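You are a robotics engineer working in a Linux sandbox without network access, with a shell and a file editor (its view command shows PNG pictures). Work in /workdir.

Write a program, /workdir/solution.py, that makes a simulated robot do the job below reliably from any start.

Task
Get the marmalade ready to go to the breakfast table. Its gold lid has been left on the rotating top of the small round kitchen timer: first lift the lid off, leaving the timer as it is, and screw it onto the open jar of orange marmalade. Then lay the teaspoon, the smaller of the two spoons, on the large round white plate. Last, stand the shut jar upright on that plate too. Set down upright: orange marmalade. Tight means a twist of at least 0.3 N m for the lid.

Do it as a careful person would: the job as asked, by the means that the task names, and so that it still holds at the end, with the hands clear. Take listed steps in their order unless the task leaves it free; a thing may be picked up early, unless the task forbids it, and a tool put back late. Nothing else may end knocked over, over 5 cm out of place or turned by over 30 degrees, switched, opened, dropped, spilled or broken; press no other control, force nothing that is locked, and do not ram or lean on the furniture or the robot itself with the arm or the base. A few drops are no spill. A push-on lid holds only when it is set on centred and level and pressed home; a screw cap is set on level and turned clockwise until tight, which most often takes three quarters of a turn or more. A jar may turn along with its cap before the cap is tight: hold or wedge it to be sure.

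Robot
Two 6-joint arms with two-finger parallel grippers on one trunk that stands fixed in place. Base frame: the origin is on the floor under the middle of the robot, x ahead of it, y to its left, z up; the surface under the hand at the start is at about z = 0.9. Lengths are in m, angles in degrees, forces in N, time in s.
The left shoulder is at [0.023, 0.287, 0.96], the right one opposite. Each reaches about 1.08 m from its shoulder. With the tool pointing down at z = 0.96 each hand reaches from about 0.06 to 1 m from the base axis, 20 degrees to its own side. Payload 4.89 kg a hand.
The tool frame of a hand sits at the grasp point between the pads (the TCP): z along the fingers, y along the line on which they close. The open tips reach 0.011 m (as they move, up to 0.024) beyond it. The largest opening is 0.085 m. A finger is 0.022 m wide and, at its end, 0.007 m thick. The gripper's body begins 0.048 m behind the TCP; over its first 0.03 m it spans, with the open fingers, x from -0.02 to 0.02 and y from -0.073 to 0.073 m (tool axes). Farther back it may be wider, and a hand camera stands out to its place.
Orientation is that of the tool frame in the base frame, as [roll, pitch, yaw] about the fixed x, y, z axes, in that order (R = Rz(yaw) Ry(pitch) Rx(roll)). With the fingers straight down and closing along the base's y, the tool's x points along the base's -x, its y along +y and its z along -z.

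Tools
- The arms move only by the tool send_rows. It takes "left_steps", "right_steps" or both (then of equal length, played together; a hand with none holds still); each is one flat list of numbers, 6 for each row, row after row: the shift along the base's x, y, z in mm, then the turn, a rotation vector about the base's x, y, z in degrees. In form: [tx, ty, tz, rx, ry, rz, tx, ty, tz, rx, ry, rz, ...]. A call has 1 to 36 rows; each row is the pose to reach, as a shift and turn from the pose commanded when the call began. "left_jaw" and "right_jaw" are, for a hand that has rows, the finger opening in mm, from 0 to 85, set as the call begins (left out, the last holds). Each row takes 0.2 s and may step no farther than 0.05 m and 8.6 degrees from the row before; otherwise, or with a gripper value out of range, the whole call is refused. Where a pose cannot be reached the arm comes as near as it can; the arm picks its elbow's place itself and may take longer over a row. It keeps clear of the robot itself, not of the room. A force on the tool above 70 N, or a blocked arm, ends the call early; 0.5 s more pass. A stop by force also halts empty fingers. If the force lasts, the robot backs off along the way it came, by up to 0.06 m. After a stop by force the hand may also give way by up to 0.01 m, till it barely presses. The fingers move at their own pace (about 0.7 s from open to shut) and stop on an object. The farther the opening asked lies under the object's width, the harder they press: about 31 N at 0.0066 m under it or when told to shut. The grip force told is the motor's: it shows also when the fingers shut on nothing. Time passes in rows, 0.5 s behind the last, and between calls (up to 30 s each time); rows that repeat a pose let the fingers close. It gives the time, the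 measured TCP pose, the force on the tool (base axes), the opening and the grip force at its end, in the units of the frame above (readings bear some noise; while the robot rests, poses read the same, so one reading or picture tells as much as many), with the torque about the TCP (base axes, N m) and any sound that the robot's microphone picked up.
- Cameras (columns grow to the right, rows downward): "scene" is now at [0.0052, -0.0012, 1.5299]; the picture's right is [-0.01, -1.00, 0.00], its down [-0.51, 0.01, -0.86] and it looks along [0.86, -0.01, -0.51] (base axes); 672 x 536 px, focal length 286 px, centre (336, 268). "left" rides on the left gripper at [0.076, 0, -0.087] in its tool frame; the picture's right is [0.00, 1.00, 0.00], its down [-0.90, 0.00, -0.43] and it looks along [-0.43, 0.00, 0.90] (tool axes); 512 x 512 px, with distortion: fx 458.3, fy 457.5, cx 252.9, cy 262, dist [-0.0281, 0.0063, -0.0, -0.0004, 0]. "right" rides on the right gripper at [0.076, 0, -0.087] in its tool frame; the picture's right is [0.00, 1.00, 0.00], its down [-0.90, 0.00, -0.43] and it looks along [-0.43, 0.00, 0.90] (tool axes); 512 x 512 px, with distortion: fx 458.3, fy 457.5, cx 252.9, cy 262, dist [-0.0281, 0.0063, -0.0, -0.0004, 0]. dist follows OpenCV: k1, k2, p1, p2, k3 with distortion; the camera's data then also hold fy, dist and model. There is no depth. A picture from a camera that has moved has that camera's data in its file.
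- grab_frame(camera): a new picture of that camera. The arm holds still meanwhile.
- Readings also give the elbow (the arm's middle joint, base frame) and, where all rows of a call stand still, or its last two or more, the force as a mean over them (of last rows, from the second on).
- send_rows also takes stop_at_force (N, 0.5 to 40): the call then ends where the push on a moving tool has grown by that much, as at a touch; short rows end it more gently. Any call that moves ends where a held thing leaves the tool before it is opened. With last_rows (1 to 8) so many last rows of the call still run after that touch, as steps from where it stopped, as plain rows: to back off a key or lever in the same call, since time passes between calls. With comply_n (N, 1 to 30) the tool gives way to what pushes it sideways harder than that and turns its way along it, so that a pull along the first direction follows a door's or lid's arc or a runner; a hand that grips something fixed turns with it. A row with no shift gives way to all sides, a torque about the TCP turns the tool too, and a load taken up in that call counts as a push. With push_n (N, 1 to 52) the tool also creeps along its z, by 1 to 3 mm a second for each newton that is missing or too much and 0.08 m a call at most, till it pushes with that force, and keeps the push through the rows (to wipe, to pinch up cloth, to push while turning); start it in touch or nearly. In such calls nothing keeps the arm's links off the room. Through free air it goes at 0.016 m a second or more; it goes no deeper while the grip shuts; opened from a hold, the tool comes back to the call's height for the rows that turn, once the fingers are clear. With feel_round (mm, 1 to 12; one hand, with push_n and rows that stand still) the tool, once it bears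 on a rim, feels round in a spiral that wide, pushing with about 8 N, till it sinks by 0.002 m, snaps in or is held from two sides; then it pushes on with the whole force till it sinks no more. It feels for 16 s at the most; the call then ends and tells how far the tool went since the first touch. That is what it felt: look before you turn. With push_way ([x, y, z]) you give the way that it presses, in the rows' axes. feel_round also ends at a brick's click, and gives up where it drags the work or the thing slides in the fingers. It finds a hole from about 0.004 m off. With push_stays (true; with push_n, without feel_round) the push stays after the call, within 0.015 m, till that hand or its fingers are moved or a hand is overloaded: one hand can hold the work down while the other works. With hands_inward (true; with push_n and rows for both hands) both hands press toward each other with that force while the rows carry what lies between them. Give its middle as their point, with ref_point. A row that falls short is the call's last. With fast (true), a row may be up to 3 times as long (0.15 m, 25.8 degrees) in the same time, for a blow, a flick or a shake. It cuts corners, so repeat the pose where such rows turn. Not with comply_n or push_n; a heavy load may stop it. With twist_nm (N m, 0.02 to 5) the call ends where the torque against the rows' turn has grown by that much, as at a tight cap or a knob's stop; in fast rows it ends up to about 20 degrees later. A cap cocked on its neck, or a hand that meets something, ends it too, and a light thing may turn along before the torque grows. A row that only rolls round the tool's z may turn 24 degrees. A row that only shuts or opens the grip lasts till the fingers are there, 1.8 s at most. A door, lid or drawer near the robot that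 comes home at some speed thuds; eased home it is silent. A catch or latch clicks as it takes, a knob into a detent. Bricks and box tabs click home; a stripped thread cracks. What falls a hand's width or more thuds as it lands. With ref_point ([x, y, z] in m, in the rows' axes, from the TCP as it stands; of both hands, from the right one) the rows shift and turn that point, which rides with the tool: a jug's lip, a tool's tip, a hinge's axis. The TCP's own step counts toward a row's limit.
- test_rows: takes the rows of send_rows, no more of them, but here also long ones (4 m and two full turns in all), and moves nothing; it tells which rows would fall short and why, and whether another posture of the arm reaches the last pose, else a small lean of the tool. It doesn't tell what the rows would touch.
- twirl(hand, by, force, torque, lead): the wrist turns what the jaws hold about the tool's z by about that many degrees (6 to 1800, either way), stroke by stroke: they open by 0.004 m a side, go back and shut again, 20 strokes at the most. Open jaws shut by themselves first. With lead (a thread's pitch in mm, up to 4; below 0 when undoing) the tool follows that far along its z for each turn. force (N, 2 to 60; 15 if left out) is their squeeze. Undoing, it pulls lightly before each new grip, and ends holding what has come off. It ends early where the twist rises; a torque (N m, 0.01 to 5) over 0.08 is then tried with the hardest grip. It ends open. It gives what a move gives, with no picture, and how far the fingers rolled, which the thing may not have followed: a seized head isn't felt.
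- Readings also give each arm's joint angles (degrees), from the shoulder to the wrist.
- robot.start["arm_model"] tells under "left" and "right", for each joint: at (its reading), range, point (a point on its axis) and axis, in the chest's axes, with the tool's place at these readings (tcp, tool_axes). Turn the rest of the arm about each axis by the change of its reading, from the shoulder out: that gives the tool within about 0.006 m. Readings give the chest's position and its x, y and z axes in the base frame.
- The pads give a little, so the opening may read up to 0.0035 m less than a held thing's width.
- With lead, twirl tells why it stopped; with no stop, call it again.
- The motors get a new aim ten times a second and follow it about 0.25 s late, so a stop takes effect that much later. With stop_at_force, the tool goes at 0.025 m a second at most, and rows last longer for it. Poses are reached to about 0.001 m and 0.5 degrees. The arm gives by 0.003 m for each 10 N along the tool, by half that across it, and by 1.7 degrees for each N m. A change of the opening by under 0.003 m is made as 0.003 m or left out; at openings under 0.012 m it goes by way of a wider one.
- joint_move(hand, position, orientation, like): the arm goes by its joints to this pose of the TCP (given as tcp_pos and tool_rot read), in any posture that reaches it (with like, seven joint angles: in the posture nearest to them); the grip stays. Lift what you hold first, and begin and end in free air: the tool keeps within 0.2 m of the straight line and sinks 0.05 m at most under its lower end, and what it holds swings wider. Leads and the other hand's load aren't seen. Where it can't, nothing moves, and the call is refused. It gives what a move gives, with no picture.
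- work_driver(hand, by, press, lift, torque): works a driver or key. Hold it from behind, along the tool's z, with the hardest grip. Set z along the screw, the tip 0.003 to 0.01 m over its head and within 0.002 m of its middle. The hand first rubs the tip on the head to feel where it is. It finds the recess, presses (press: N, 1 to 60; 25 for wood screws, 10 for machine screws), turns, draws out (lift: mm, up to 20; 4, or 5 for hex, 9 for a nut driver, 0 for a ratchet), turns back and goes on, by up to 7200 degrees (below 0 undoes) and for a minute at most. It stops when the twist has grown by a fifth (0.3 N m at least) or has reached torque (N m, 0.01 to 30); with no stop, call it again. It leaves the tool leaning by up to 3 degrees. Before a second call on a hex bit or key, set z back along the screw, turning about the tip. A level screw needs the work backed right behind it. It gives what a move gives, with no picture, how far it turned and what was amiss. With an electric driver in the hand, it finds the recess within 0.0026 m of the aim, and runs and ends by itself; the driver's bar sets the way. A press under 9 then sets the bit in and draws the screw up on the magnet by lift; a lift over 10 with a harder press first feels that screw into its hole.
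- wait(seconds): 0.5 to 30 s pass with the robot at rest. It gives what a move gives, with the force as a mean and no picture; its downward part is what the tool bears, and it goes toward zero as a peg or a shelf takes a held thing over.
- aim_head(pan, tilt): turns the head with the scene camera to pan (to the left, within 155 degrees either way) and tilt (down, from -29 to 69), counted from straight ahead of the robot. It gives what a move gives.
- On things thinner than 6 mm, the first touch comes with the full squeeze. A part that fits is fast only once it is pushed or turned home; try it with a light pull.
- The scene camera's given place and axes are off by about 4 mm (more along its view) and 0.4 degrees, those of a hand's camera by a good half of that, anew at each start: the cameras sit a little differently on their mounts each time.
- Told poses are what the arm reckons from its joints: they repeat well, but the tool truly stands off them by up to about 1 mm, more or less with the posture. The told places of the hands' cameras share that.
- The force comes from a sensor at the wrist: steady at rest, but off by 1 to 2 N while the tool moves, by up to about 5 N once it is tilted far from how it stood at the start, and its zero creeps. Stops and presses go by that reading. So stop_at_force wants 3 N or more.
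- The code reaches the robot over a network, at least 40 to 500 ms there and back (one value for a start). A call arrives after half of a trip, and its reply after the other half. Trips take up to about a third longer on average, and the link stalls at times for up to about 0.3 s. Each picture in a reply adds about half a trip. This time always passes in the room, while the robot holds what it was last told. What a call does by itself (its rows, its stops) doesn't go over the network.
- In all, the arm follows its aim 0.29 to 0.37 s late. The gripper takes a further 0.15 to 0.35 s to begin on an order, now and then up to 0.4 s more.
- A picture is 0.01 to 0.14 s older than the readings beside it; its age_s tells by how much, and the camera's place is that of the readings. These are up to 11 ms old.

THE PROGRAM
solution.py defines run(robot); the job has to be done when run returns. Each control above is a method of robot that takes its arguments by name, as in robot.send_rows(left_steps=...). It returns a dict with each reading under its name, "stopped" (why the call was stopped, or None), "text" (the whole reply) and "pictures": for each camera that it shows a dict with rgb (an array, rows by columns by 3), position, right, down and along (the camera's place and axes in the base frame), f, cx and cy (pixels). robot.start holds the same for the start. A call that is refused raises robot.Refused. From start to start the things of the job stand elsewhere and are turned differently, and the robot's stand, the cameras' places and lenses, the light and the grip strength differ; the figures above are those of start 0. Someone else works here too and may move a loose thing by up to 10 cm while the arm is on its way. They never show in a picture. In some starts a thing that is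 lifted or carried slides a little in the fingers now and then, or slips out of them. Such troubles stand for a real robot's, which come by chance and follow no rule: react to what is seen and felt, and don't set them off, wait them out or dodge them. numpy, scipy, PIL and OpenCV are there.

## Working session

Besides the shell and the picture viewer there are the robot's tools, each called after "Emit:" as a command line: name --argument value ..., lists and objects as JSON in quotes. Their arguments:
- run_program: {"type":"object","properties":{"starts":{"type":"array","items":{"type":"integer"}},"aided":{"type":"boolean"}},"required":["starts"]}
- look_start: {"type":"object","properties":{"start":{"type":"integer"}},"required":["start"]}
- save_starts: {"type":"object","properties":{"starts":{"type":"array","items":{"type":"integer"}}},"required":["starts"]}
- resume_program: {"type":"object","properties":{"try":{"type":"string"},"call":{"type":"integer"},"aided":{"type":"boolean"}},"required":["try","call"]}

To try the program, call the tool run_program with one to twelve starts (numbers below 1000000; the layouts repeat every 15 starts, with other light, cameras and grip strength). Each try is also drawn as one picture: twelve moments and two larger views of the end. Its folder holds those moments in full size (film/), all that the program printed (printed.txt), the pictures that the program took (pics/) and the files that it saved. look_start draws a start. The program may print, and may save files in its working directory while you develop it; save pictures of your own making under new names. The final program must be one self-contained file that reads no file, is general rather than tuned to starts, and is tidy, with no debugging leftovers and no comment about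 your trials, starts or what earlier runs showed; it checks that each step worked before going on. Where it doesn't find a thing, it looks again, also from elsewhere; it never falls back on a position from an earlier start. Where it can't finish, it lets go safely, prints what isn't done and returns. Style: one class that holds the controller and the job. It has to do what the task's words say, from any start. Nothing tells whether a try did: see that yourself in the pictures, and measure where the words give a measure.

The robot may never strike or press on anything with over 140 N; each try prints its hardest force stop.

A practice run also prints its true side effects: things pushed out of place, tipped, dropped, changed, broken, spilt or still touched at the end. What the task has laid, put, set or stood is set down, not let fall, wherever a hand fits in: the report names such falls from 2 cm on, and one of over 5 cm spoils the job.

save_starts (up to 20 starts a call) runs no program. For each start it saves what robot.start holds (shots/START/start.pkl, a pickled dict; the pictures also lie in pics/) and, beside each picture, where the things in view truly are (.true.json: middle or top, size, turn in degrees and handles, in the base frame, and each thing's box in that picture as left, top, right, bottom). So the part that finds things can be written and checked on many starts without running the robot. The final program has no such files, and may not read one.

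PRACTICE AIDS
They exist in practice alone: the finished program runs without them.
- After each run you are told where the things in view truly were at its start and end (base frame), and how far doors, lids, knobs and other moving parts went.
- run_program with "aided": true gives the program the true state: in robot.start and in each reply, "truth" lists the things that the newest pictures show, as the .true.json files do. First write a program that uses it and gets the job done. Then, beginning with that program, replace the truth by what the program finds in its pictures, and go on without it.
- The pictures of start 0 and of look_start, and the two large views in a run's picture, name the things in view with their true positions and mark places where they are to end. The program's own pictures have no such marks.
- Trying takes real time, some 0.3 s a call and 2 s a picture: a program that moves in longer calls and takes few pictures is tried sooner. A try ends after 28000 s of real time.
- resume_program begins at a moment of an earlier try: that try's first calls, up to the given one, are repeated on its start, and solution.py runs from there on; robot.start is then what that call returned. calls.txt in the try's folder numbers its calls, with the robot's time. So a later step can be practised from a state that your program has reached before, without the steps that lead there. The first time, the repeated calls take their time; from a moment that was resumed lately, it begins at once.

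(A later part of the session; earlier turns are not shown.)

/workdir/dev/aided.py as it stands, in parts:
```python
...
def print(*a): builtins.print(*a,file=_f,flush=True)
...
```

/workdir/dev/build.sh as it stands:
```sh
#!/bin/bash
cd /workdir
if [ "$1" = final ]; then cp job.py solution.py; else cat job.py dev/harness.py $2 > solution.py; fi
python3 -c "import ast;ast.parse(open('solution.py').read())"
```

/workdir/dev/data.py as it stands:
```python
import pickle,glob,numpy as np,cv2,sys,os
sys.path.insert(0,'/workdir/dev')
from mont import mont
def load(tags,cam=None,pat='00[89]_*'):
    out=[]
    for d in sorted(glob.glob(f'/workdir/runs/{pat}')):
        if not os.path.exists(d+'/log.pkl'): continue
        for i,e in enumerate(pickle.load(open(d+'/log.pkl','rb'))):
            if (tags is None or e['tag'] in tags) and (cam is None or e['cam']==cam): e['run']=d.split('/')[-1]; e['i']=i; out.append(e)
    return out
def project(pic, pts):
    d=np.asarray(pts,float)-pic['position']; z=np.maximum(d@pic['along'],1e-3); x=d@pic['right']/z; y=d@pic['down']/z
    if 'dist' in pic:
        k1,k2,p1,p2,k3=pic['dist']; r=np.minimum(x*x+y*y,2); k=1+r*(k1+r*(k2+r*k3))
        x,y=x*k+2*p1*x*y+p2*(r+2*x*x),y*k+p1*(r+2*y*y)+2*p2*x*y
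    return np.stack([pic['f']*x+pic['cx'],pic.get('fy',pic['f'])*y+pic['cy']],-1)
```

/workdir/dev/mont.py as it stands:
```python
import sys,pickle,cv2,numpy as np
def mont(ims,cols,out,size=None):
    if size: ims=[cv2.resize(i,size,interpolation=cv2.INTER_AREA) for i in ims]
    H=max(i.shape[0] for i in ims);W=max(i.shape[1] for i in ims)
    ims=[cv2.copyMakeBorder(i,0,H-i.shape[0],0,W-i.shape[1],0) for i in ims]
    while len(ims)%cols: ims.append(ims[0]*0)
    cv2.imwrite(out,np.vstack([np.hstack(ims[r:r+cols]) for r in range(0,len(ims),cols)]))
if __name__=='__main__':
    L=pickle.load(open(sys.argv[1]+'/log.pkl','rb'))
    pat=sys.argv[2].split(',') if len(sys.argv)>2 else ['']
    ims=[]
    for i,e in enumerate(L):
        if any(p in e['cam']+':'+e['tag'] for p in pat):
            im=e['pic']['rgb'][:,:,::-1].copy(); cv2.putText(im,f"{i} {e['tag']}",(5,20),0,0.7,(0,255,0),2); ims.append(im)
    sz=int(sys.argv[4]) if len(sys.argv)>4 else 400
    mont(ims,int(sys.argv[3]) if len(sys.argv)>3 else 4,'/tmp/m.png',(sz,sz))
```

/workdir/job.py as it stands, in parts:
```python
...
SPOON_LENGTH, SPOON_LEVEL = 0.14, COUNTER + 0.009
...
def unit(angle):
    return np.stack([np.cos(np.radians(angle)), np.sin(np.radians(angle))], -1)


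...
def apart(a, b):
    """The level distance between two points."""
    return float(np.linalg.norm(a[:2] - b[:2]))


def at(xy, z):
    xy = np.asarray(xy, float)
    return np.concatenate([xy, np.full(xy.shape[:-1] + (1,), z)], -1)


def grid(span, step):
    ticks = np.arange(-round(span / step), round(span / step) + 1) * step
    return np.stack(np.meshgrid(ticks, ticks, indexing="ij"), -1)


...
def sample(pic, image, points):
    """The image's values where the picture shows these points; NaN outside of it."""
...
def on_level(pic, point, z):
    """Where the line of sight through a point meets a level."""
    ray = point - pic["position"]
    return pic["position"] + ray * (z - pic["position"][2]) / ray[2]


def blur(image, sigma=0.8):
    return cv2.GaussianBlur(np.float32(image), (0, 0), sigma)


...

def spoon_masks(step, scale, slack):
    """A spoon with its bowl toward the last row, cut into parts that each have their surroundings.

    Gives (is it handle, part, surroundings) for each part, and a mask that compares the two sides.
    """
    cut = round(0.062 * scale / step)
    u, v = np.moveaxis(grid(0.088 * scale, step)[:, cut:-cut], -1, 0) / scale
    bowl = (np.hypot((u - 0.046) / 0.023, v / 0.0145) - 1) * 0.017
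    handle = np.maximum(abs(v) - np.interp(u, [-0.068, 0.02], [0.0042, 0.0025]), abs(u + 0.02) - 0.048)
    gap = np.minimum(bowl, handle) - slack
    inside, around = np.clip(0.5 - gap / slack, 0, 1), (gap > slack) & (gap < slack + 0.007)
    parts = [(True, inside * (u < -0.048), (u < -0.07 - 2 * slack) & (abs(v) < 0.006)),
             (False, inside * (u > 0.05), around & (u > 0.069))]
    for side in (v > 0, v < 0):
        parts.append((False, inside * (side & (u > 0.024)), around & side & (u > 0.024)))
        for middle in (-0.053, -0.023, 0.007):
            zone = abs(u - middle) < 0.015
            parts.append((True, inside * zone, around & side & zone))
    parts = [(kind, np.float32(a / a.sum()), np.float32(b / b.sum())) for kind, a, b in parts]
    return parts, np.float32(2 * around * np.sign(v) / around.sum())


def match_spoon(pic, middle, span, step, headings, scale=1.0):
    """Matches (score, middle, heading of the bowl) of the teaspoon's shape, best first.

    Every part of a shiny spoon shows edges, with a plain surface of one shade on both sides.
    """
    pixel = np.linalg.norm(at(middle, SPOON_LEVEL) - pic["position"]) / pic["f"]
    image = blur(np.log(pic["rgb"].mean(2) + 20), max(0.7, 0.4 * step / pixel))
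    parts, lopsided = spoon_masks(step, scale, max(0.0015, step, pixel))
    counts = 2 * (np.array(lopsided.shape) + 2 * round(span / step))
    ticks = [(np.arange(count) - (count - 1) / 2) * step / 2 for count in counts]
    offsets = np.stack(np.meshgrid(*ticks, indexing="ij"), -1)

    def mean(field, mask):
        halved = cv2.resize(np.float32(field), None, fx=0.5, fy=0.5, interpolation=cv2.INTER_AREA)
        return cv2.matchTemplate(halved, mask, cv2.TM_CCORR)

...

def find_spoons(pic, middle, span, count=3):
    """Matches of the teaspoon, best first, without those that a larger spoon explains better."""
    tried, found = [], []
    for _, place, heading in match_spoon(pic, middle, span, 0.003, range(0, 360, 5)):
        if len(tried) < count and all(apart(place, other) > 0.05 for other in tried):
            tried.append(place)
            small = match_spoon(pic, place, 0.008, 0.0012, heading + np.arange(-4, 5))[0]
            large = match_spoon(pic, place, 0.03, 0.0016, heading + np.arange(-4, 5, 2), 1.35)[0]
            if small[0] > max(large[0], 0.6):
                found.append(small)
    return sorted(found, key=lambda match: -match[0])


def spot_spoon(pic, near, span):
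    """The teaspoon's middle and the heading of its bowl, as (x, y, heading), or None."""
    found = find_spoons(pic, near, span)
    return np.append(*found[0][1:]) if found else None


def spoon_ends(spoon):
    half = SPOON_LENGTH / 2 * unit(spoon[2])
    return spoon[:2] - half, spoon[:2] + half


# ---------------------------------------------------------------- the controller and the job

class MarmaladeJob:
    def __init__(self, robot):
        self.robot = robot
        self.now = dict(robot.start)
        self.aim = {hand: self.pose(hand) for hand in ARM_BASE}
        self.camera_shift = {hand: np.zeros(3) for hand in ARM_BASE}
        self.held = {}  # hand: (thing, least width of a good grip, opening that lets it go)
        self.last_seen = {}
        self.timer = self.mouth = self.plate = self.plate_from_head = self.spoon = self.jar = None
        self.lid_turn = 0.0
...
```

```bash
cd /workdir; python3 - <<'E'
s=open('job.py').read()
a=s.index('def find_spoons('); b=s.index('def spoon_ends(')
s=s[:a]+'''def find_spoons(pic, middle, span, count=3):
    """Good matches of the teaspoon's shape at different places, best first."""
    found = []
    for _, place, heading in match_spoon(pic, middle, span, 0.003, range(0, 360, 5)):
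        if len(found) < count and all(apart(place, match[1]) > 0.05 for match in found):
            found.append(match_spoon(pic, place, 0.008, 0.0012, heading + np.arange(-4, 5))[0])
    return sorted((match for match in found if match[0] > 0.55), key=lambda match: -match[0])


def is_teaspoon(pic, middle, heading):
    """Whether a match has a wide bowl and ends where a teaspoon ends, unlike larger cutlery."""
    offsets = grid(0.095, 0.0006)
    u, v = offsets[..., 0], abs(offsets[..., 1])
    places = at(middle + offsets @ unit(np.array([heading, heading + 90])), SPOON_LEVEL)
    flat = sample(pic, blur(np.log(pic["rgb"].mean(2) + 20), 0.7), places)
    edges = np.nan_to_num(np.minimum(3.3 * abs(np.gradient(flat)[1]), 0.35)) + 0.03

    def stands_out(along, inner, outer):
        zone = abs(u - along) < 0.008
        beside = edges[zone & (abs(v - 0.023) < 0.005)].mean()
        return max(np.log(edges[zone & (v >= inner) & (v < outer)].mean() / beside), 0)

    overhang = stands_out(-0.084, 0, 0.007) + stands_out(0.084, 0, 0.012)
    return stands_out(0.046, 0.009, 0.015) - overhang > 0.4


def spot_spoon(pic, near, span):
    """The teaspoon's middle and the heading of its bowl, as (x, y, heading), or None."""
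    for _, middle, heading in find_spoons(pic, near, span):
        if is_teaspoon(pic, middle, heading):
            return np.append(middle, heading)
    return None


'''+s[b:]
s=s.replace("def spoon_masks(step, scale, slack):","def spoon_masks(step, slack):")
s=s.replace("cut = round(0.062 * scale / step)","cut = round(0.062 / step)")
s=s.replace("u, v = np.moveaxis(grid(0.088 * scale, step)[:, cut:-cut], -1, 0) / scale","u, v = np.moveaxis(grid(0.088, step)[:, cut:-cut], -1, 0)")
s=s.replace("def match_spoon(pic, middle, span, step, headings, scale=1.0):","def match_spoon(pic, middle, span, step, headings):")
s=s.replace("spoon_masks(step, scale, max(","spoon_masks(step, max(")
assert 'scale' not in s
open('job.py','w').write(s)
E
cat > dev/e_all.py <<'E'
import sys; sys.path.insert(0,'/workdir/dev'); sys.path.insert(0,'/workdir')
from data import *
import job, numpy as np, pickle
from multiprocessing import Pool
def f(e):
    pic=dict(e['pic']); pic['position']=np.array(pic['position'])
    ray=np.array(pic['along'])+0.1*np.array(pic['down'])*-1
    c=job.on_level(pic,pic['position']+ray,0.909)[:2]
    s=job.spot_spoon(pic,c,0.14)
    t=e['truth'].get('teaspoon'); d=job.apart(c,np.array(t['centre']))
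    return e['run'],e['i'],e['tag'][:20],round(d,2),None if s is None else round(1000*job.apart(s,np.array(t['centre'])))
if __name__=='__main__':
    E=[e for e in load(['survey','plate','platespoon'])+load(None,pat='012_*')+load(None,pat='011_*')[:15]+[e for e in load(None,pat='010_*') if e['tag'].startswith('look')] if e['cam']!='scene']
    with Pool(2) as p: R=p.map(f,E)
    print(len(R),'found',sum(r[4] is not None for r in R))
    for r in R:
        if (r[4] is None and r[3]<0.1) or (r[4] or 0)>12: print(r)
E
OMP_NUM_THREADS=1 python3 dev/e_all.py
```

```text
165 found 60
```

```bash
cd /workdir; dev/build.sh dev
```

```text
(no output)
```

Emit:
run_program --starts '[1,3,6,9,14,2,13,5]' --aided true

```text
start 1: the program ran to its end; ended at 409 s after 192 calls; force stops 0; side effects: none; picture: runs/013_start1/film.png
truly, at the start (base frame, m): orange marmalade jar middle [0.596, 0.056, 0.951], turned -51.0 degrees; teaspoon middle [0.609, -0.226, 0.907], turned -115.0 degrees; dinner plate middle [0.807, 0.04, 0.912], turned 90.0 degrees; kitchen timer middle [0.659, 0.302, 0.917], turned -100.0 degrees; lid middle [0.659, 0.302, 0.964], turned -100.0 degrees; dial middle [0.659, 0.302, 0.948], turned to 0.0 degrees (shut 0.0, open 355.0); mug middle [0.79, -0.27, 0.947], turned -125.0 degrees; tumbler middle [0.65, -0.47, 0.946], turned -90.0 degrees
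truly, at the end (base frame, m): orange marmalade jar middle [0.817, 0.056, 0.958], turned -45.0 degrees; teaspoon middle [0.78, 0.008, 0.913], turned -43.0 degrees; dinner plate middle [0.807, 0.04, 0.912], turned 90.0 degrees; kitchen timer middle [0.66, 0.302, 0.917], turned -100.0 degrees; dial middle [0.66, 0.302, 0.948], turned to 0.0 degrees (shut 0.0, open 355.0); tumbler middle [0.65, -0.47, 0.946], turned -90.0 degrees; mug middle [0.79, -0.27, 0.947], turned -125.0 degrees
truly, parts that move: dial turns from 0 (shut) to 355 (open) degrees: 0 at the start, 0 to 0 on the way, 0 at the end; cutlery drawer slides from 0 (shut) to 400 (open) mm: 0 at the start, 0 to 0 on the way, 0 at the end; kettle switch turns from 0 (shut) to 14 (open) degrees: 0 at the start, 0 to 0 on the way, 0 at the end; utensil drawer slides from 0 (shut) to 400 (open) mm: 0 at the start, 0 to 0 on the way, 0 at the end; kettle lid turns from 0 (shut) to 82 (open) degrees: -0 at the start, -0 to -0 on the way, -0 at the end; food cupboard door turns from 0 (shut) to 100 (open) degrees: 0 at the start, 0 to 0 on the way, 0 at the end
Done: the jar is shut tight and stands on the plate beside the teaspoon.

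start 3: the program ran to its end; ended at 327 s after 153 calls; force stops 0; side effects: none; picture: runs/013_start3/film.png
truly, at the start (base frame, m): orange marmalade jar middle [0.555, -0.029, 0.951], turned 153.0 degrees; teaspoon middle [0.597, -0.22, 0.907], turned 46.0 degrees; dinner plate middle [0.8, 0.01, 0.912], turned -90.0 degrees; kitchen timer middle [0.54, 0.231, 0.917], turned -23.0 degrees; lid middle [0.54, 0.231, 0.964], turned -23.0 degrees; dial middle [0.54, 0.231, 0.948], turned to 0.0 degrees (shut 0.0, open 355.0); cereal bowl middle [0.865, 0.265, 0.934], turned -90.0 degrees
truly, at the end (base frame, m): orange marmalade jar middle [0.813, 0.035, 0.958], turned 152.0 degrees; teaspoon middle [0.776, -0.025, 0.913], turned -38.0 degrees; dinner plate middle [0.8, 0.01, 0.912], turned -90.0 degrees; kitchen timer middle [0.54, 0.231, 0.917], turned -23.0 degrees; dial middle [0.54, 0.231, 0.948], turned to 0.0 degrees (shut 0.0, open 355.0); tumbler middle [0.65, -0.52, 0.946], turned -90.0 degrees; mug middle [0.79, -0.32, 0.947], turned -125.0 degrees
truly, parts that move: dial turns from 0 (shut) to 355 (open) degrees: 0 at the start, 0 to 0 on the way, 0 at the end; cutlery drawer slides from 0 (shut) to 400 (open) mm: 0 at the start, 0 to 0 on the way, 0 at the end; kettle switch turns from 0 (shut) to 14 (open) degrees: 0 at the start, 0 to 0 on the way, 0 at the end; utensil drawer slides from 0 (shut) to 400 (open) mm: 0 at the start, 0 to 0 on the way, 0 at the end; kettle lid turns from 0 (shut) to 82 (open) degrees: -0 at the start, -0 to -0 on the way, -0 at the end; food cupboard door turns from 0 (shut) to 100 (open) degrees: 0 at the start, 0 to 0 on the way, 0 at the end
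Done: the jar is shut tight and stands on the plate beside the teaspoon.

start 6: the program ran to its end; ended at 406 s after 174 calls; force stops 0; side effects: none; picture: runs/013_start6/film.png
truly, at the start (base frame, m): orange marmalade jar middle [0.572, 0.012, 0.951], turned -131.0 degrees; teaspoon middle [0.646, -0.27, 0.907], turned 118.0 degrees; dinner plate middle [0.85, 0.01, 0.912], turned -90.0 degrees; kitchen timer middle [0.719, 0.273, 0.917], turned -64.0 degrees; lid middle [0.719, 0.273, 0.964], turned -65.0 degrees; dial middle [0.719, 0.273, 0.948], turned to 0.0 degrees (shut 0.0, open 355.0)
truly, at the end (base frame, m): orange marmalade jar middle [0.862, 0.028, 0.958], turned -132.0 degrees; teaspoon middle [0.823, -0.027, 0.915], turned 139.0 degrees; dinner plate middle [0.85, 0.01, 0.912], turned -90.0 degrees; kitchen timer middle [0.719, 0.273, 0.917], turned -64.0 degrees; dial middle [0.719, 0.273, 0.948], turned to -0.0 degrees (shut 0.0, open 355.0); tumbler middle [0.7, -0.52, 0.946], turned -90.0 degrees
truly, parts that move: dial turns from 0 (shut) to 355 (open) degrees: 0 at the start, 0 to 0 on the way, -0 at the end; cutlery drawer slides from 0 (shut) to 400 (open) mm: 0 at the start, 0 to 0 on the way, 0 at the end; utensil drawer slides from 0 (shut) to 400 (open) mm: 0 at the start, 0 to 0 on the way, 0 at the end; kettle lid turns from 0 (shut) to 82 (open) degrees: -0 at the start, -0 to -0 on the way, -0 at the end; kettle switch turns from 0 (shut) to 14 (open) degrees: 0 at the start, 0 to 0 on the way, 0 at the end; food cupboard door turns from 0 (shut) to 100 (open) degrees: 0 at the start, 0 to 0 on the way, 0 at the end
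Done: the jar is shut tight and stands on the plate beside the teaspoon.

start 9: the program ran to its end; ended at 330 s after 165 calls; force stops 0; side effects: none; picture: runs/013_start9/film.png
truly, at the start (base frame, m): orange marmalade jar middle [0.545, 0.013, 0.951], turned -72.0 degrees; teaspoon middle [0.538, -0.17, 0.907], turned -80.0 degrees; dinner plate middle [0.788, -0.048, 0.912], turned 5.0 degrees; kitchen timer middle [0.68, 0.225, 0.917], turned 75.0 degrees; lid middle [0.68, 0.225, 0.964], turned 75.0 degrees; dial middle [0.68, 0.225, 0.948], turned to 0.0 degrees (shut 0.0, open 355.0); mug middle [0.79, -0.32, 0.947], turned -125.0 degrees; tumbler middle [0.65, -0.52, 0.946], turned -90.0 degrees; cutlery drawer middle [0.659, 0.2, 0.754], slid to 0.0 (shut 0.0, open 0.4); cereal bowl middle [0.865, 0.265, 0.934], turned -90.0 degrees; dish brush middle [0.78, -0.55, 0.92], turned -82.0 degrees; spoon middle [0.805, 0.385, 0.909], turned -16.0 degrees; kettle switch middle [0.953, -0.276, 0.938], turned to 0.0 degrees (shut 0.0, open 14.0); mug middle [0.95, -0.418, 0.947], turned -90.0 degrees
truly, at the end (base frame, m): orange marmalade jar middle [0.805, -0.03, 0.958], turned -72.0 degrees; teaspoon middle [0.761, -0.081, 0.913], turned -44.0 degrees; dinner plate middle [0.788, -0.048, 0.912], turned 5.0 degrees; kitchen timer middle [0.68, 0.225, 0.917], turned 75.0 degrees; dial middle [0.68, 0.225, 0.948], turned to 0.0 degrees (shut 0.0, open 355.0); tumbler middle [0.65, -0.52, 0.946], turned -90.0 degrees; mug middle [0.79, -0.32, 0.947], turned -125.0 degrees
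truly, parts that move: dial turns from 0 (shut) to 355 (open) degrees: 0 at the start, 0 to 0 on the way, 0 at the end; cutlery drawer slides from 0 (shut) to 400 (open) mm: 0 at the start, 0 to 0 on the way, 0 at the end; kettle switch turns from 0 (shut) to 14 (open) degrees: 0 at the start, 0 to 0 on the way, 0 at the end; utensil drawer slides from 0 (shut) to 400 (open) mm: 0 at the start, 0 to 0 on the way, 0 at the end; kettle lid turns from 0 (shut) to 82 (open) degrees: -0 at the start, -0 to -0 on the way, -0 at the end; food cupboard door turns from 0 (shut) to 100 (open) degrees: 0 at the start, 0 to 0 on the way, 0 at the end
Done: the jar is shut tight and stands on the plate beside the teaspoon.

start 14: the program ran to its end; ended at 393 s after 175 calls; force stops 0; side effects: none; picture: runs/013_start14/film.png
truly, at the start (base frame, m): orange marmalade jar middle [0.573, 0.029, 0.951], turned 114.0 degrees; teaspoon middle [0.612, -0.234, 0.907], turned -72.0 degrees; dinner plate middle [0.876, 0.026, 0.912], turned 180.0 degrees; kitchen timer middle [0.792, 0.261, 0.917], turned -170.0 degrees; lid middle [0.792, 0.261, 0.964], turned -170.0 degrees; dial middle [0.792, 0.261, 0.948], turned to 0.0 degrees (shut 0.0, open 355.0); tumbler middle [0.7, -0.52, 0.946], turned -90.0 degrees; mug middle [0.84, -0.32, 0.947], turned -125.0 degrees
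truly, at the end (base frame, m): orange marmalade jar middle [0.89, 0.049, 0.958], turned 114.0 degrees; teaspoon middle [0.849, -0.01, 0.913], turned -41.0 degrees; dinner plate middle [0.876, 0.026, 0.912], turned 180.0 degrees; kitchen timer middle [0.793, 0.261, 0.917], turned -170.0 degrees; tumbler middle [0.7, -0.52, 0.946], turned -90.0 degrees; dial middle [0.793, 0.261, 0.948], turned to 0.0 degrees (shut 0.0, open 355.0)
truly, parts that move: dial turns from 0 (shut) to 355 (open) degrees: 0 at the start, 0 to 0 on the way, 0 at the end; cutlery drawer slides from 0 (shut) to 400 (open) mm: 0 at the start, 0 to 0 on the way, 0 at the end; utensil drawer slides from 0 (shut) to 400 (open) mm: 0 at the start, 0 to 0 on the way, 0 at the end; kettle lid turns from 0 (shut) to 82 (open) degrees: -0 at the start, -0 to -0 on the way, -0 at the end; kettle switch turns from 0 (shut) to 14 (open) degrees: 0 at the start, 0 to 0 on the way, 0 at the end; food cupboard door turns from 0 (shut) to 100 (open) degrees: 0 at the start, 0 to 0 on the way, 0 at the end
Done: the jar is shut tight and stands on the plate beside the teaspoon.

start 2: the program ran to its end; ended at 375 s after 158 calls; force stops 0; side effects: none; picture: runs/013_start2/film.png
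truly, at the start (base frame, m): orange marmalade jar middle [0.576, -0.028, 0.951], turned -76.0 degrees; teaspoon middle [0.632, -0.275, 0.907], turned -179.0 degrees; dinner plate middle [0.85, 0.01, 0.912], turned -90.0 degrees; kitchen timer middle [0.709, 0.227, 0.917], turned 62.0 degrees; lid middle [0.709, 0.227, 0.964], turned 62.0 degrees; dial middle [0.709, 0.227, 0.948], turned to 0.0 degrees (shut 0.0, open 355.0); mug middle [0.84, -0.32, 0.947], turned -125.0 degrees; tumbler middle [0.7, -0.52, 0.946], turned -90.0 degrees
truly, at the end (base frame, m): orange marmalade jar middle [0.862, 0.032, 0.958], turned -74.0 degrees; teaspoon middle [0.825, -0.023, 0.913], turned 143.0 degrees; dinner plate middle [0.85, 0.01, 0.912], turned -90.0 degrees; kitchen timer middle [0.709, 0.227, 0.917], turned 62.0 degrees; dial middle [0.709, 0.227, 0.948], turned to 0.0 degrees (shut 0.0, open 355.0); tumbler middle [0.7, -0.52, 0.946], turned -90.0 degrees
truly, parts that move: dial turns from 0 (shut) to 355 (open) degrees: 0 at the start, 0 to 0 on the way, 0 at the end; cutlery drawer slides from 0 (shut) to 400 (open) mm: 0 at the start, 0 to 0 on the way, 0 at the end; utensil drawer slides from 0 (shut) to 400 (open) mm: 0 at the start, 0 to 0 on the way, 0 at the end; kettle lid turns from 0 (shut) to 82 (open) degrees: -0 at the start, -0 to -0 on the way, -0 at the end; kettle switch turns from 0 (shut) to 14 (open) degrees: 0 at the start, 0 to 0 on the way, 0 at the end; food cupboard door turns from 0 (shut) to 100 (open) degrees: 0 at the start, 0 to 0 on the way, 0 at the end
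Done: the jar is shut tight and stands on the plate beside the teaspoon.

start 13: the program ran to its end; ended at 342 s after 172 calls; force stops 0; side effects: none; picture: runs/013_start13/film.png
truly, at the start (base frame, m): orange marmalade jar middle [0.51, 0.019, 0.951], turned 31.0 degrees; teaspoon middle [0.598, -0.178, 0.907], turned -168.0 degrees; dinner plate middle [0.8, 0.01, 0.912], turned -90.0 degrees; kitchen timer middle [0.65, 0.244, 0.917], turned -118.0 degrees; lid middle [0.65, 0.244, 0.964], turned -118.0 degrees; dial middle [0.65, 0.244, 0.948], turned to 0.0 degrees (shut 0.0, open 355.0); cereal bowl middle [0.865, 0.265, 0.934], turned -90.0 degrees; spoon middle [0.805, 0.385, 0.909], turned -16.0 degrees; cutlery drawer middle [0.659, 0.2, 0.754], slid to 0.0 (shut 0.0, open 0.4)
truly, at the end (base frame, m): orange marmalade jar middle [0.811, 0.028, 0.958], turned 22.0 degrees; teaspoon middle [0.774, -0.023, 0.913], turned 142.0 degrees; dinner plate middle [0.8, 0.01, 0.912], turned -90.0 degrees; kitchen timer middle [0.651, 0.244, 0.917], turned -118.0 degrees; dial middle [0.651, 0.244, 0.948], turned to 0.0 degrees (shut 0.0, open 355.0); tumbler middle [0.65, -0.52, 0.946], turned -90.0 degrees; mug middle [0.79, -0.32, 0.947], turned -125.0 degrees
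truly, parts that move: dial turns from 0 (shut) to 355 (open) degrees: 0 at the start, 0 to 0 on the way, 0 at the end; cutlery drawer slides from 0 (shut) to 400 (open) mm: 0 at the start, 0 to 0 on the way, 0 at the end; utensil drawer slides from 0 (shut) to 400 (open) mm: 0 at the start, 0 to 0 on the way, 0 at the end; kettle lid turns from 0 (shut) to 82 (open) degrees: -0 at the start, -0 to -0 on the way, -0 at the end; kettle switch turns from 0 (shut) to 14 (open) degrees: 0 at the start, 0 to 0 on the way, 0 at the end
Done: the jar is shut tight and stands on the plate beside the teaspoon.

start 5: the program ran to its end; ended at 426 s after 212 calls; force stops 0; side effects: none; picture: runs/013_start5/film.png
truly, at the start (base frame, m): orange marmalade jar middle [0.484, -0.084, 0.951], turned -122.0 degrees; teaspoon middle [0.566, -0.103, 0.907], turned -90.0 degrees; dinner plate middle [0.75, -0.04, 0.912], turned -90.0 degrees; kitchen timer middle [0.493, 0.117, 0.917], turned -146.0 degrees; lid middle [0.493, 0.117, 0.964], turned -146.0 degrees; dial middle [0.493, 0.117, 0.948], turned to 0.0 degrees (shut 0.0, open 355.0); mug middle [0.74, -0.37, 0.947], turned -125.0 degrees; cereal bowl middle [0.815, 0.215, 0.934], turned -90.0 degrees; spoon middle [0.755, 0.335, 0.909], turned -16.0 degrees; fork middle [0.775, 0.425, 0.911], turned 18.0 degrees; cutlery drawer middle [0.609, 0.15, 0.754], slid to 0.0 (shut 0.0, open 0.4); tumbler middle [0.6, -0.57, 0.946], turned -90.0 degrees
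truly, at the end (base frame, m): orange marmalade jar middle [0.769, -0.031, 0.958], turned -117.0 degrees; teaspoon middle [0.721, -0.072, 0.913], turned -44.0 degrees; dinner plate middle [0.75, -0.04, 0.912], turned -90.0 degrees; kitchen timer middle [0.493, 0.117, 0.917], turned -146.0 degrees; dial middle [0.493, 0.117, 0.948], turned to 0.0 degrees (shut 0.0, open 355.0); tumbler middle [0.6, -0.57, 0.946], turned -90.0 degrees; mug middle [0.74, -0.37, 0.947], turned -125.0 degrees; spoon middle [0.755, 0.335, 0.909], turned -16.0 degrees
truly, parts that move: dial turns from 0 (shut) to 355 (open) degrees: 0 at the start, 0 to 0 on the way, 0 at the end; cutlery drawer slides from 0 (shut) to 400 (open) mm: 0 at the start, 0 to 0 on the way, 0 at the end; utensil drawer slides from 0 (shut) to 400 (open) mm: 0 at the start, 0 to 0 on the way, 0 at the end; kettle lid turns from 0 (shut) to 82 (open) degrees: -0 at the start, -0 to -0 on the way, -0 at the end; kettle switch turns from 0 (shut) to 14 (open) degrees: 0 at the start, 0 to 0 on the way, 0 at the end
Done: the jar is shut tight and stands on the plate beside the teaspoon.
```

```bash
cd /workdir; for k in 1 6; do echo "=== $k"; grep -v "truth0\|push_n\|truth lid" runs/013_start$k/trace.txt | sed 's/stopped in row [0-9]* ([a-z]* hand)://' | cut -c1-170; done
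```

```text
=== 1
0.64 #6 pic1 spot_mouth -> [0.5952, 0.0533, 1.003]
0.61 0.53 0.68 #12 pic4 pinpoint -> [0.596, 0.056, 1.003]
0.52 #16 pic5 still_there -> True
0.51 #18 pic6 still_there -> True
    #19 t43.0 right {'right_jaw': 0} tcp [0.5964, 0.0544, 0.9379] w 0.0712 F [-1.2, 1.5, 1.5] Mz -0.01  
0.51 0.56 0.69 #25 pic9 pinpoint -> [0.596, 0.0562, 1.0032]
#25 pic9 hold_jar -> True
0.42 0.67 0.77 0.77 0.35 0.35 0.28 #29 pic11 spot_lid -> [0.6623, 0.3011, 0.963]
0.64 0.68 0.66 #35 pic14 pinpoint -> [0.6591, 0.3019, 0.9716]
0.60 #38 pic15 still_there -> True
    #39 t79.5 left {'left_jaw': 0} tcp [0.6591, 0.3017, 0.9809] w 0.0612 F [-0.3, 0.3, 0.0] Mz 0.01  
    #42 t91.2 left {'stop_at_force': 5} tcp [0.5957, 0.056, 1.0197] w 0.0612 F [-0.5, 0.2, 0.7] Mz 0.0 STOP  TOUCH 
    #43 t92.6 left {'left_jaw': 76} tcp [0.5963, 0.0562, 1.0195] w 0.076 F [-0.1, -0.1, 0.4] Mz 0.01  
0.64 0.62 0.52 #51 pic18 pinpoint -> [0.5958, 0.0559, 1.0098]
#51 pic18 set_lid_on -> True
    #55 t123.1 left {'left_jaw': 0} tcp [0.5962, 0.0559, 1.0178] w 0.0612 F [0.0, 0.1, -0.3] Mz 0.01  
    #76 t149.3 left {'left_jaw': 76} tcp [0.5962, 0.0562, 1.0151] w 0.076 F [-0.1, 0.0, -0.1] Mz 0.0  
#76 pic18 tighten_lid -> True
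    #78 t153.2 right {'right_jaw': 85} tcp [0.5967, 0.0541, 0.9379] w 0.0852 F [-0.8, 2.2, 1.2] Mz 0.0  
0.06 0.89 0.31 0.33 #83 pic19 spot_plate -> [0.83, 0.0442]
0.80 0.80 0.10 0.10 #85 pic20 spot_plate -> [0.8083, 0.0359]
#87 pic21 find_spoons -> ((1.1426,[0.3512, 0.0],180.0000),(0.7487,[0.6282, -0.2301],252.0000),(0.7142,[0.7255, -0.4728],145.0000),(0.6567,[0.3542, 0.0611],271.0000))
#89 pic22 find_spoons -> ((1.3224,[0.6076, -0.2318],246.0000))
#89 pic22 spot_spoon -> [0.6076, -0.2318, 246.0]
#91 pic23 find_spoons -> ((1.3145,[0.6111, -0.2314],246.0000))
#91 pic23 spot_spoon -> [0.6111, -0.2314, 246.0]
      truth teaspoon [0.577, -0.151, 0.907] yaw -118.0 tilt 0
    #94 t202.3 right {'stop_at_force': 4} tcp [0.6146, -0.2248, 0.9236] w 0.0296 F [0.6, 0.2, 0.3] Mz -0.01 STOP  TOUCH 
#96 pic24 pick_spoon -> False
#96 pic24 spoon_step -> False
0.06 0.89 0.32 0.32 #100 pic25 spot_plate -> [0.83, 0.0442]
0.79 0.80 0.11 0.11 #102 pic26 spot_plate -> [0.8084, 0.0359]
#104 pic27 find_spoons -> ((1.2687,[0.5749, -0.1588],242.0000))
#104 pic27 spot_spoon -> [0.5749, -0.1588, 242.0]
#106 pic28 find_spoons -> ((1.3579,[0.5758, -0.1573],243.0000))
#106 pic28 spot_spoon -> [0.5758, -0.1573, 243.0]
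#108 pic29 find_spoons -> ((1.2713,[0.5778, -0.1563],242.0000))
#108 pic29 spot_spoon -> [0.5778, -0.1563, 242.0]
    #111 t241.9 right {'stop_at_force': 4} tcp [0.5817, -0.1489, 0.9236] w 0.03 F [0.4, 0.6, 0.2] Mz -0.02 STOP  TOUCH 
      truth teaspoon [0.579, -0.153, 0.907] yaw -119.0 tilt 1
    #114 t245.4 right {'right_jaw': 0} tcp [0.5815, -0.1489, 0.9254] w 0.0068 F [0.5, 0.1, 0.2] Mz -0.02  
#114 pic30 pick_spoon -> True
      truth teaspoon [0.579, -0.153, 0.948] yaw -119.0 tilt 1
      truth teaspoon [0.722, -0.042, 0.948] yaw -61.0 tilt 3
      truth teaspoon [0.776, 0.003, 0.947] yaw -38.0 tilt 2
0.76 0.76 0.09 0.23 #118 pic31 spot_plate -> [0.8291, 0.0442]
#118 pic31 plate_shift -> [0.0, 0.0]
      truth teaspoon [0.776, 0.003, 0.917] yaw -39.0 tilt 4
    #119 t263.9 right {'stop_at_force': 3} tcp [0.773, 0.0054, 0.9358] w 0.0068 F [0.3, 0.4, 0.0] Mz 0.0 STOP  TOUCH 
0.71 0.71 0.32 0.18 #120 pic32 spot_plate -> [0.83, 0.0442]
#120 pic32 plate_shift -> [0.0, 0.0]
      truth teaspoon [0.78, 0.007, 0.913] yaw -43.0 tilt 13
    #121 t265.6 right {'right_jaw': 30} tcp [0.7731, 0.0054, 0.936] w 0.03 F [0.3, 0.5, -0.1] Mz -0.01  
#121 pic32 spoon_step -> False
0.03 0.89 0.31 0.32 #125 pic33 spot_plate -> [0.83, 0.0442]
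0.80 0.80 0.12 0.12 #127 pic34 spot_plate -> [0.8084, 0.0359]
#129 pic35 find_spoons -> ((1.0155,[0.7818, 0.0019],319.0000))
#129 pic35 spot_spoon -> [0.7818, 0.0019, 319.0]
#129 pic35 jar_spot -> ([0.018, 0.018],0.0174)
#129 pic35 spoon_step -> True
0.03 0.89 0.31 0.32 #131 pic36 spot_plate -> [0.83, 0.0442]
0.81 0.81 0.09 0.09 #133 pic37 spot_plate -> [0.8058, 0.04]
0.30 0.32 0.32 0.54 0.72 0.72 0.71 #135 pic38 spot_lid -> [0.5963, 0.0559, 1.0062]
#135 pic38 find_jar -> [0.5962, 0.056, 1.0065]
#137 pic39 find_spoons -> ((1.3134,[0.7828, 0.005],319.0000))
#137 pic39 spot_spoon -> [0.7828, 0.005, 319.0]
#137 pic39 jar_spot -> ([0.014, 0.022],0.0163)
0.66 #139 pic40 still_there -> True
    #141 t308.5 left {'left_jaw': 65} tcp [0.5932, 0.0555, 0.9695] w 0.0709 F [-0.5, 0.3, -0.2] Mz 0.01  
      truth orange marmalade jar [0.596, 0.056, 0.985] yaw -51.0 tilt 0
#142 pic40 pick_jar -> True
      truth orange marmalade jar [0.774, 0.06, 0.985] yaw -51.0 tilt 0
      truth orange marmalade jar [0.823, 0.061, 0.985] yaw -51.0 tilt 0
0.65 0.34 0.65 0.26 #145 pic41 spot_plate -> [0.8283, 0.0417]
#145 pic41 plate_shift -> [0.0, 0.0]
      truth orange marmalade jar [0.823, 0.062, 0.958] yaw -51.0 tilt 0
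    #146 t326.9 left {'stop_at_force': 7} tcp [0.8199, 0.0615, 0.9758] w 0.0709 F [-0.9, -0.2, -1.9] Mz 0.04 STOP  TOUCH 
0.58 0.35 0.58 0.25 #147 pic42 spot_plate -> [0.8225, 0.0375]
#147 pic42 plate_shift -> [-0.0075, -0.0066]
      truth orange marmalade jar [0.823, 0.062, 0.988] yaw -51.0 tilt 0
      truth orange marmalade jar [0.816, 0.055, 0.988] yaw -50.0 tilt 0
0.65 0.37 0.65 0.25 #150 pic43 spot_plate -> [0.8283, 0.0417]
#150 pic43 plate_shift -> [0.0058, 0.0042]
      truth orange marmalade jar [0.821, 0.06, 0.988] yaw -50.0 tilt 0
0.65 0.35 0.65 0.25 #152 pic44 spot_plate -> [0.8275, 0.0409]
#152 pic44 plate_shift -> [0.0, 0.0]
      truth orange marmalade jar [0.821, 0.06, 0.958] yaw -50.0 tilt 0
    #153 t337.8 left {'stop_at_force': 7} tcp [0.818, 0.06, 0.9758] w 0.0709 F [-0.8, -0.4, -2.3] Mz 0.03 STOP  TOUCH 
0.58 0.35 0.58 0.22 #154 pic45 spot_plate -> [0.8225, 0.0384]
#154 pic45 plate_shift -> [-0.0058, -0.0034]
      truth orange marmalade jar [0.821, 0.059, 0.988] yaw -50.0 tilt 0
      truth orange marmalade jar [0.815, 0.056, 0.988] yaw -50.0 tilt 0
0.64 0.37 0.64 0.25 #157 pic46 spot_plate -> [0.8283, 0.0417]
#157 pic46 plate_shift -> [0.0058, 0.0034]
      truth orange marmalade jar [0.821, 0.059, 0.988] yaw -50.0 tilt 0
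0.66 0.35 0.66 0.26 #159 pic47 spot_plate -> [0.8284, 0.0417]
#159 pic47 plate_shift -> [0.0, 0.0]
      truth orange marmalade jar [0.821, 0.059, 0.958] yaw -50.0 tilt 0
    #160 t348.4 left {'stop_at_force': 7} tcp [0.8178, 0.0591, 0.9759] w 0.0709 F [0.4, -0.2, -2.4] Mz 0.0 STOP  TOUCH 
0.58 0.35 0.58 0.24 #161 pic48 spot_plate -> [0.8225, 0.0384]
#161 pic48 plate_shift -> [-0.0058, -0.0033]
      truth orange marmalade jar [0.821, 0.06, 0.988] yaw -50.0 tilt 1
      truth orange marmalade jar [0.816, 0.056, 0.988] yaw -50.0 tilt 1
0.66 0.36 0.66 0.25 #164 pic49 spot_plate -> [0.8291, 0.0417]
#164 pic49 plate_shift -> [0.0066, 0.0033]
      truth orange marmalade jar [0.822, 0.059, 0.988] yaw -50.0 tilt 1
0.67 0.35 0.67 0.26 #166 pic50 spot_plate -> [0.83, 0.0442]
#166 pic50 plate_shift -> [0.0, 0.0]
      truth orange marmalade jar [0.822, 0.059, 0.958] yaw -50.0 tilt 1
    #167 t359.1 left {'stop_at_force': 7} tcp [0.8195, 0.0595, 0.9762] w 0.0709 F [-1.5, 0.0, -2.0] Mz -0.03 STOP  TOUCH 
0.58 0.34 0.58 0.25 #168 pic51 spot_plate -> [0.8249, 0.0384]
#168 pic51 plate_shift -> [-0.0042, -0.0034]
      truth orange marmalade jar [0.822, 0.06, 0.988] yaw -50.0 tilt 1
      truth orange marmalade jar [0.818, 0.056, 0.988] yaw -50.0 tilt 1
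0.66 0.35 0.66 0.25 #171 pic52 spot_plate -> [0.8291, 0.0417]
#171 pic52 plate_shift -> [0.0042, 0.0034]
      truth orange marmalade jar [0.822, 0.06, 0.988] yaw -50.0 tilt 1
0.66 0.35 0.66 0.26 #173 pic53 spot_plate -> [0.8282, 0.0417]
#173 pic53 plate_shift -> [0.0, 0.0]
      truth orange marmalade jar [0.822, 0.06, 0.958] yaw -50.0 tilt 1
    #174 t369.9 left {'stop_at_force': 7} tcp [0.8188, 0.06, 0.9761] w 0.0709 F [-0.2, 0.3, -1.9] Mz -0.01 STOP  TOUCH 
0.59 0.34 0.59 0.24 #175 pic54 spot_plate -> [0.8232, 0.0384]
#175 pic54 plate_shift -> [-0.0058, -0.0034]
      truth orange marmalade jar [0.822, 0.059, 0.988] yaw -50.0 tilt 1
      truth orange marmalade jar [0.816, 0.056, 0.989] yaw -50.0 tilt 1
0.64 0.35 0.64 0.26 #178 pic55 spot_plate -> [0.8274, 0.0417]
#178 pic55 plate_shift -> [0.0042, 0.0034]
#178 pic55 jar_step -> False
      truth orange marmalade jar [0.817, 0.056, 0.958] yaw -46.0 tilt 1
    #179 t378.5 left {'stop_at_force': 7} tcp [0.8132, 0.0562, 0.9772] w 0.0699 F [-0.6, -0.4, -2.1] Mz 0.05 STOP  TOUCH 
    #180 t379.9 left {'left_jaw': 85} tcp [0.8132, 0.0562, 0.9773] w 0.0852 F [-0.3, 0.3, 0.1] Mz -0.01  
0.11 0.90 0.31 0.29 #184 pic56 spot_plate -> [0.8308, 0.0442]
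0.77 0.77 0.07 0.06 #186 pic57 spot_plate -> [0.8058, 0.04]
0.29 0.27 0.31 0.36 0.70 0.70 0.70 #188 pic58 spot_lid -> [0.8172, 0.0555, 1.0096]
#188 pic58 find_jar -> [0.8157, 0.0562, 1.0125]
#188 pic58 jar_step -> True
#191 pic59 find_spoons -> ((0.9830,[0.7818, 0.0019],319.0000))
#191 pic59 spot_spoon -> [0.7818, 0.0019, 319.0]
=== 6
0.71 #6 pic1 spot_mouth -> [0.5697, 0.0146, 1.003]
0.64 0.71 0.64 #12 pic4 pinpoint -> [0.5724, 0.0115, 1.003]
0.73 #16 pic5 still_there -> True
0.62 #18 pic6 still_there -> True
    #19 t46.5 right {'right_jaw': 0} tcp [0.5728, 0.0099, 0.9385] w 0.0699 F [-0.1, -0.7, 1.7] Mz 0.03  
0.52 0.68 0.65 #25 pic9 pinpoint -> [0.5731, 0.0117, 1.0026]
#25 pic9 hold_jar -> True
0.47 0.81 0.85 0.85 0.39 0.39 0.32 #29 pic11 spot_lid -> [0.7252, 0.2728, 0.9597]
0.67 0.71 0.70 #35 pic14 pinpoint -> [0.7202, 0.2725, 0.9709]
0.60 #38 pic15 still_there -> True
    #39 t88.1 left {'left_jaw': 0} tcp [0.7197, 0.2727, 0.9798] w 0.0601 F [-0.2, 0.3, 0.6] Mz 0.02  
    #42 t100.8 left {'stop_at_force': 5} tcp [0.5728, 0.0119, 1.0184] w 0.0601 F [-0.5, 0.6, 1.0] Mz 0.02 STOP  TOUCH 
    #43 t102.4 left {'left_jaw': 76} tcp [0.5728, 0.0119, 1.0183] w 0.076 F [0.0, 0.8, 1.1] Mz 0.0  
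0.68 0.68 0.62 #51 pic18 pinpoint -> [0.5731, 0.0113, 1.0099]
#51 pic18 set_lid_on -> True
    #55 t134.7 left {'left_jaw': 0} tcp [0.5731, 0.0115, 1.0183] w 0.0601 F [-0.5, 0.3, 0.6] Mz 0.0  
    #75 t162.7 left {'left_jaw': 76} tcp [0.5727, 0.0111, 1.0152] w 0.076 F [0.0, 0.5, 0.8] Mz 0.01  
#75 pic18 tighten_lid -> True
    #77 t166.6 right {'right_jaw': 85} tcp [0.5729, 0.0097, 0.9385] w 0.0853 F [-1.2, -0.1, 0.8] Mz -0.1  
0.08 0.99 0.28 0.19 #82 pic19 spot_plate -> [0.8483, 0.015]
0.89 0.89 0.10 0.10 #84 pic20 spot_plate -> [0.85, 0.0058]
#86 pic21 find_spoons -> ((0.9781,[0.6423, -0.2607],112.0000),(0.8172,[0.3819, -0.0341],174.0000))
#88 pic22 find_spoons -> ((0.8507,[0.6443, -0.2742],117.0000))
#88 pic22 spot_spoon -> [0.6443, -0.2742, 117.0]
#90 pic23 find_spoons -> ((1.0087,[0.6431, -0.2694],118.0000))
#90 pic23 spot_spoon -> [0.6431, -0.2694, 118.0]
    #93 t218.3 right {'stop_at_force': 4} tcp [0.6475, -0.2769, 0.9239] w 0.03 F [-1.2, 0.3, 0.3] Mz 0.0 STOP  TOUCH 
      truth teaspoon [0.644, -0.271, 0.907] yaw 117.0 tilt 1
    #96 t222.3 right {'right_jaw': 0} tcp [0.6474, -0.277, 0.9248] w 0.0067 F [-0.4, 0.0, -0.5] Mz 0.0  
#96 pic24 pick_spoon -> True
      truth teaspoon [0.644, -0.271, 0.948] yaw 117.0 tilt 1
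      truth teaspoon [0.748, -0.128, 0.948] yaw 129.0 tilt 2
      truth teaspoon [0.82, -0.03, 0.948] yaw 137.0 tilt 2
0.87 0.87 0.26 0.26 #100 pic25 spot_plate -> [0.8434, 0.015]
#100 pic25 plate_shift -> [0.0, 0.0]
      truth teaspoon [0.821, -0.029, 0.916] yaw 138.0 tilt 4
    #101 t244.1 right {'stop_at_force': 3} tcp [0.8257, -0.0335, 0.9355] w 0.0067 F [-0.7, 0.1, 1.0] Mz 0.03 STOP  TOUCH 
0.82 0.82 0.09 0.10 #102 pic26 spot_plate -> [0.8492, 0.0133]
#102 pic26 plate_shift -> [0.0, 0.0]
      truth teaspoon [0.823, -0.027, 0.916] yaw 139.0 tilt 18
    #103 t246.3 right {'right_jaw': 30} tcp [0.8258, -0.0345, 0.9354] w 0.03 F [-0.4, 0.1, -0.1] Mz 0.0  
#103 pic26 spoon_step -> False
0.09 0.99 0.29 0.37 #107 pic27 spot_plate -> [0.8483, 0.015]
0.89 0.89 0.10 0.10 #109 pic28 spot_plate -> [0.85, 0.0066]
#111 pic29 find_spoons -> ((0.7019,[0.824, -0.0275],134.0000))
#111 pic29 spot_spoon -> [0.824, -0.0275, 134.0]
#111 pic29 jar_spot -> ([0.02, 0.016],0.0169)
#111 pic29 spoon_step -> True
0.09 0.99 0.28 0.38 #113 pic30 spot_plate -> [0.8483, 0.015]
0.87 0.87 0.08 0.08 #115 pic31 spot_plate -> [0.8508, 0.01]
0.28 0.31 0.43 0.65 0.76 0.76 0.69 #117 pic32 spot_lid -> [0.575, 0.0109, 1.002]
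#117 pic32 find_jar -> [0.5734, 0.0121, 1.0065]
#119 pic33 find_spoons -> ((1.2479,[0.8232, -0.0267],137.0000))
#119 pic33 spot_spoon -> [0.8232, -0.0267, 137.0]
#119 pic33 jar_spot -> ([0.016, 0.018],0.0188)
0.72 #121 pic34 still_there -> True
    #123 t293.7 left {'left_jaw': 65} tcp [0.5702, 0.0115, 0.9701] w 0.0695 F [0.2, -1.5, 0.4] Mz 0.27  
      truth orange marmalade jar [0.573, 0.013, 0.985] yaw -131.0 tilt 0
#124 pic34 pick_jar -> True
      truth orange marmalade jar [0.751, 0.023, 0.985] yaw -131.0 tilt 0
      truth orange marmalade jar [0.869, 0.029, 0.985] yaw -131.0 tilt 0
0.78 0.78 0.28 0.33 #127 pic35 spot_plate -> [0.8458, 0.0175]
#127 pic35 plate_shift -> [0.0, 0.0]
      truth orange marmalade jar [0.87, 0.03, 0.958] yaw -131.0 tilt 0
    #128 t315.9 left {'stop_at_force': 7} tcp [0.8667, 0.0282, 0.976] w 0.0695 F [-0.5, -1.5, -1.7] Mz 0.23 STOP  TOUCH 
0.71 0.71 0.36 0.35 #129 pic36 spot_plate -> [0.8409, 0.0116]
#129 pic36 plate_shift -> [-0.0075, -0.0033]
      truth orange marmalade jar [0.87, 0.03, 0.984] yaw -132.0 tilt 2
      truth orange marmalade jar [0.862, 0.027, 0.984] yaw -132.0 tilt 2
0.78 0.78 0.31 0.30 #132 pic37 spot_plate -> [0.8467, 0.0183]
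#132 pic37 plate_shift -> [0.0058, 0.0066]
      truth orange marmalade jar [0.868, 0.032, 0.984] yaw -132.0 tilt 2
0.75 0.75 0.28 0.31 #134 pic38 spot_plate -> [0.8467, 0.0174]
#134 pic38 plate_shift -> [0.0, 0.0]
      truth orange marmalade jar [0.868, 0.033, 0.958] yaw -132.0 tilt 2
    #135 t328.2 left {'stop_at_force': 7} tcp [0.8654, 0.0315, 0.9806] w 0.0693 F [0.3, -1.8, -1.9] Mz 0.27 STOP  TOUCH 
0.73 0.73 0.36 0.30 #136 pic39 spot_plate -> [0.8392, 0.0133]
#136 pic39 plate_shift -> [-0.0075, -0.005]
      truth orange marmalade jar [0.867, 0.033, 0.984] yaw -132.0 tilt 2
      truth orange marmalade jar [0.86, 0.027, 0.984] yaw -132.0 tilt 2
0.78 0.78 0.30 0.31 #139 pic40 spot_plate -> [0.8468, 0.0183]
#139 pic40 plate_shift -> [0.0075, 0.005]
      truth orange marmalade jar [0.867, 0.033, 0.984] yaw -132.0 tilt 2
0.75 0.75 0.29 0.32 #141 pic41 spot_plate -> [0.8468, 0.0183]
#141 pic41 plate_shift -> [0.0, 0.0]
      truth orange marmalade jar [0.867, 0.033, 0.958] yaw -132.0 tilt 1
    #142 t339.8 left {'stop_at_force': 7} tcp [0.8652, 0.0308, 0.9806] w 0.0693 F [-0.2, -1.4, -2.4] Mz 0.22 STOP  TOUCH 
0.73 0.72 0.37 0.31 #143 pic42 spot_plate -> [0.8401, 0.0132]
#143 pic42 plate_shift -> [-0.0067, -0.005]
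      truth orange marmalade jar [0.867, 0.033, 0.984] yaw -132.0 tilt 1
      truth orange marmalade jar [0.861, 0.027, 0.984] yaw -132.0 tilt 1
0.76 0.76 0.31 0.29 #146 pic43 spot_plate -> [0.8467, 0.0174]
#146 pic43 plate_shift -> [0.0066, 0.0042]
      truth orange marmalade jar [0.867, 0.032, 0.984] yaw -132.0 tilt 1
0.73 0.73 0.30 0.30 #148 pic44 spot_plate -> [0.8466, 0.0174]
#148 pic44 plate_shift -> [0.0, 0.0]
      truth orange marmalade jar [0.867, 0.032, 0.958] yaw -132.0 tilt 1
    #149 t351.4 left {'stop_at_force': 7} tcp [0.8653, 0.0309, 0.9803] w 0.0693 F [0.5, -1.7, -1.8] Mz 0.25 STOP  TOUCH 
0.72 0.72 0.37 0.32 #150 pic45 spot_plate -> [0.84, 0.0132]
#150 pic45 plate_shift -> [-0.0067, -0.0042]
      truth orange marmalade jar [0.867, 0.031, 0.984] yaw -132.0 tilt 1
      truth orange marmalade jar [0.861, 0.028, 0.984] yaw -132.0 tilt 1
0.77 0.77 0.32 0.31 #153 pic46 spot_plate -> [0.8467, 0.0174]
#153 pic46 plate_shift -> [0.0066, 0.0042]
      truth orange marmalade jar [0.867, 0.032, 0.984] yaw -132.0 tilt 1
0.75 0.75 0.28 0.32 #155 pic47 spot_plate -> [0.8467, 0.0174]
#155 pic47 plate_shift -> [0.0, 0.0]
      truth orange marmalade jar [0.867, 0.032, 0.958] yaw -132.0 tilt 1
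    #156 t362.9 left {'stop_at_force': 7} tcp [0.8647, 0.0305, 0.9803] w 0.0693 F [0.4, -1.8, -2.0] Mz 0.24 STOP  TOUCH 
0.72 0.72 0.37 0.31 #157 pic48 spot_plate -> [0.8408, 0.0132]
#157 pic48 plate_shift -> [-0.0059, -0.0042]
      truth orange marmalade jar [0.867, 0.032, 0.984] yaw -132.0 tilt 1
      truth orange marmalade jar [0.862, 0.027, 0.985] yaw -132.0 tilt 1
0.77 0.77 0.30 0.29 #160 pic49 spot_plate -> [0.8458, 0.0174]
#160 pic49 plate_shift -> [0.005, 0.0042]
#160 pic49 jar_step -> False
      truth orange marmalade jar [0.862, 0.028, 0.958] yaw -132.0 tilt 1
    #161 t372.3 left {'stop_at_force': 7} tcp [0.8597, 0.026, 0.9801] w 0.0693 F [-0.2, -1.3, -1.6] Mz 0.22 STOP  TOUCH 
    #162 t373.9 left {'left_jaw': 85} tcp [0.8596, 0.026, 0.9802] w 0.0853 F [-0.1, -1.6, 0.5] Mz 0.23  
0.06 0.93 0.28 0.27 #166 pic50 spot_plate -> [0.8483, 0.0158]
0.87 0.87 0.10 0.08 #168 pic51 spot_plate -> [0.8508, 0.0108]
0.27 0.29 0.31 0.46 0.76 0.76 0.76 #170 pic52 spot_lid -> [0.8648, 0.0263, 1.0076]
#170 pic52 find_jar -> [0.8616, 0.0279, 1.0125]
#170 pic52 jar_step -> True
#173 pic53 find_spoons -> ((0.6710,[0.8244, -0.0317],138.0000))
#173 pic53 spot_spoon -> [0.8244, -0.0317, 138.0]
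```

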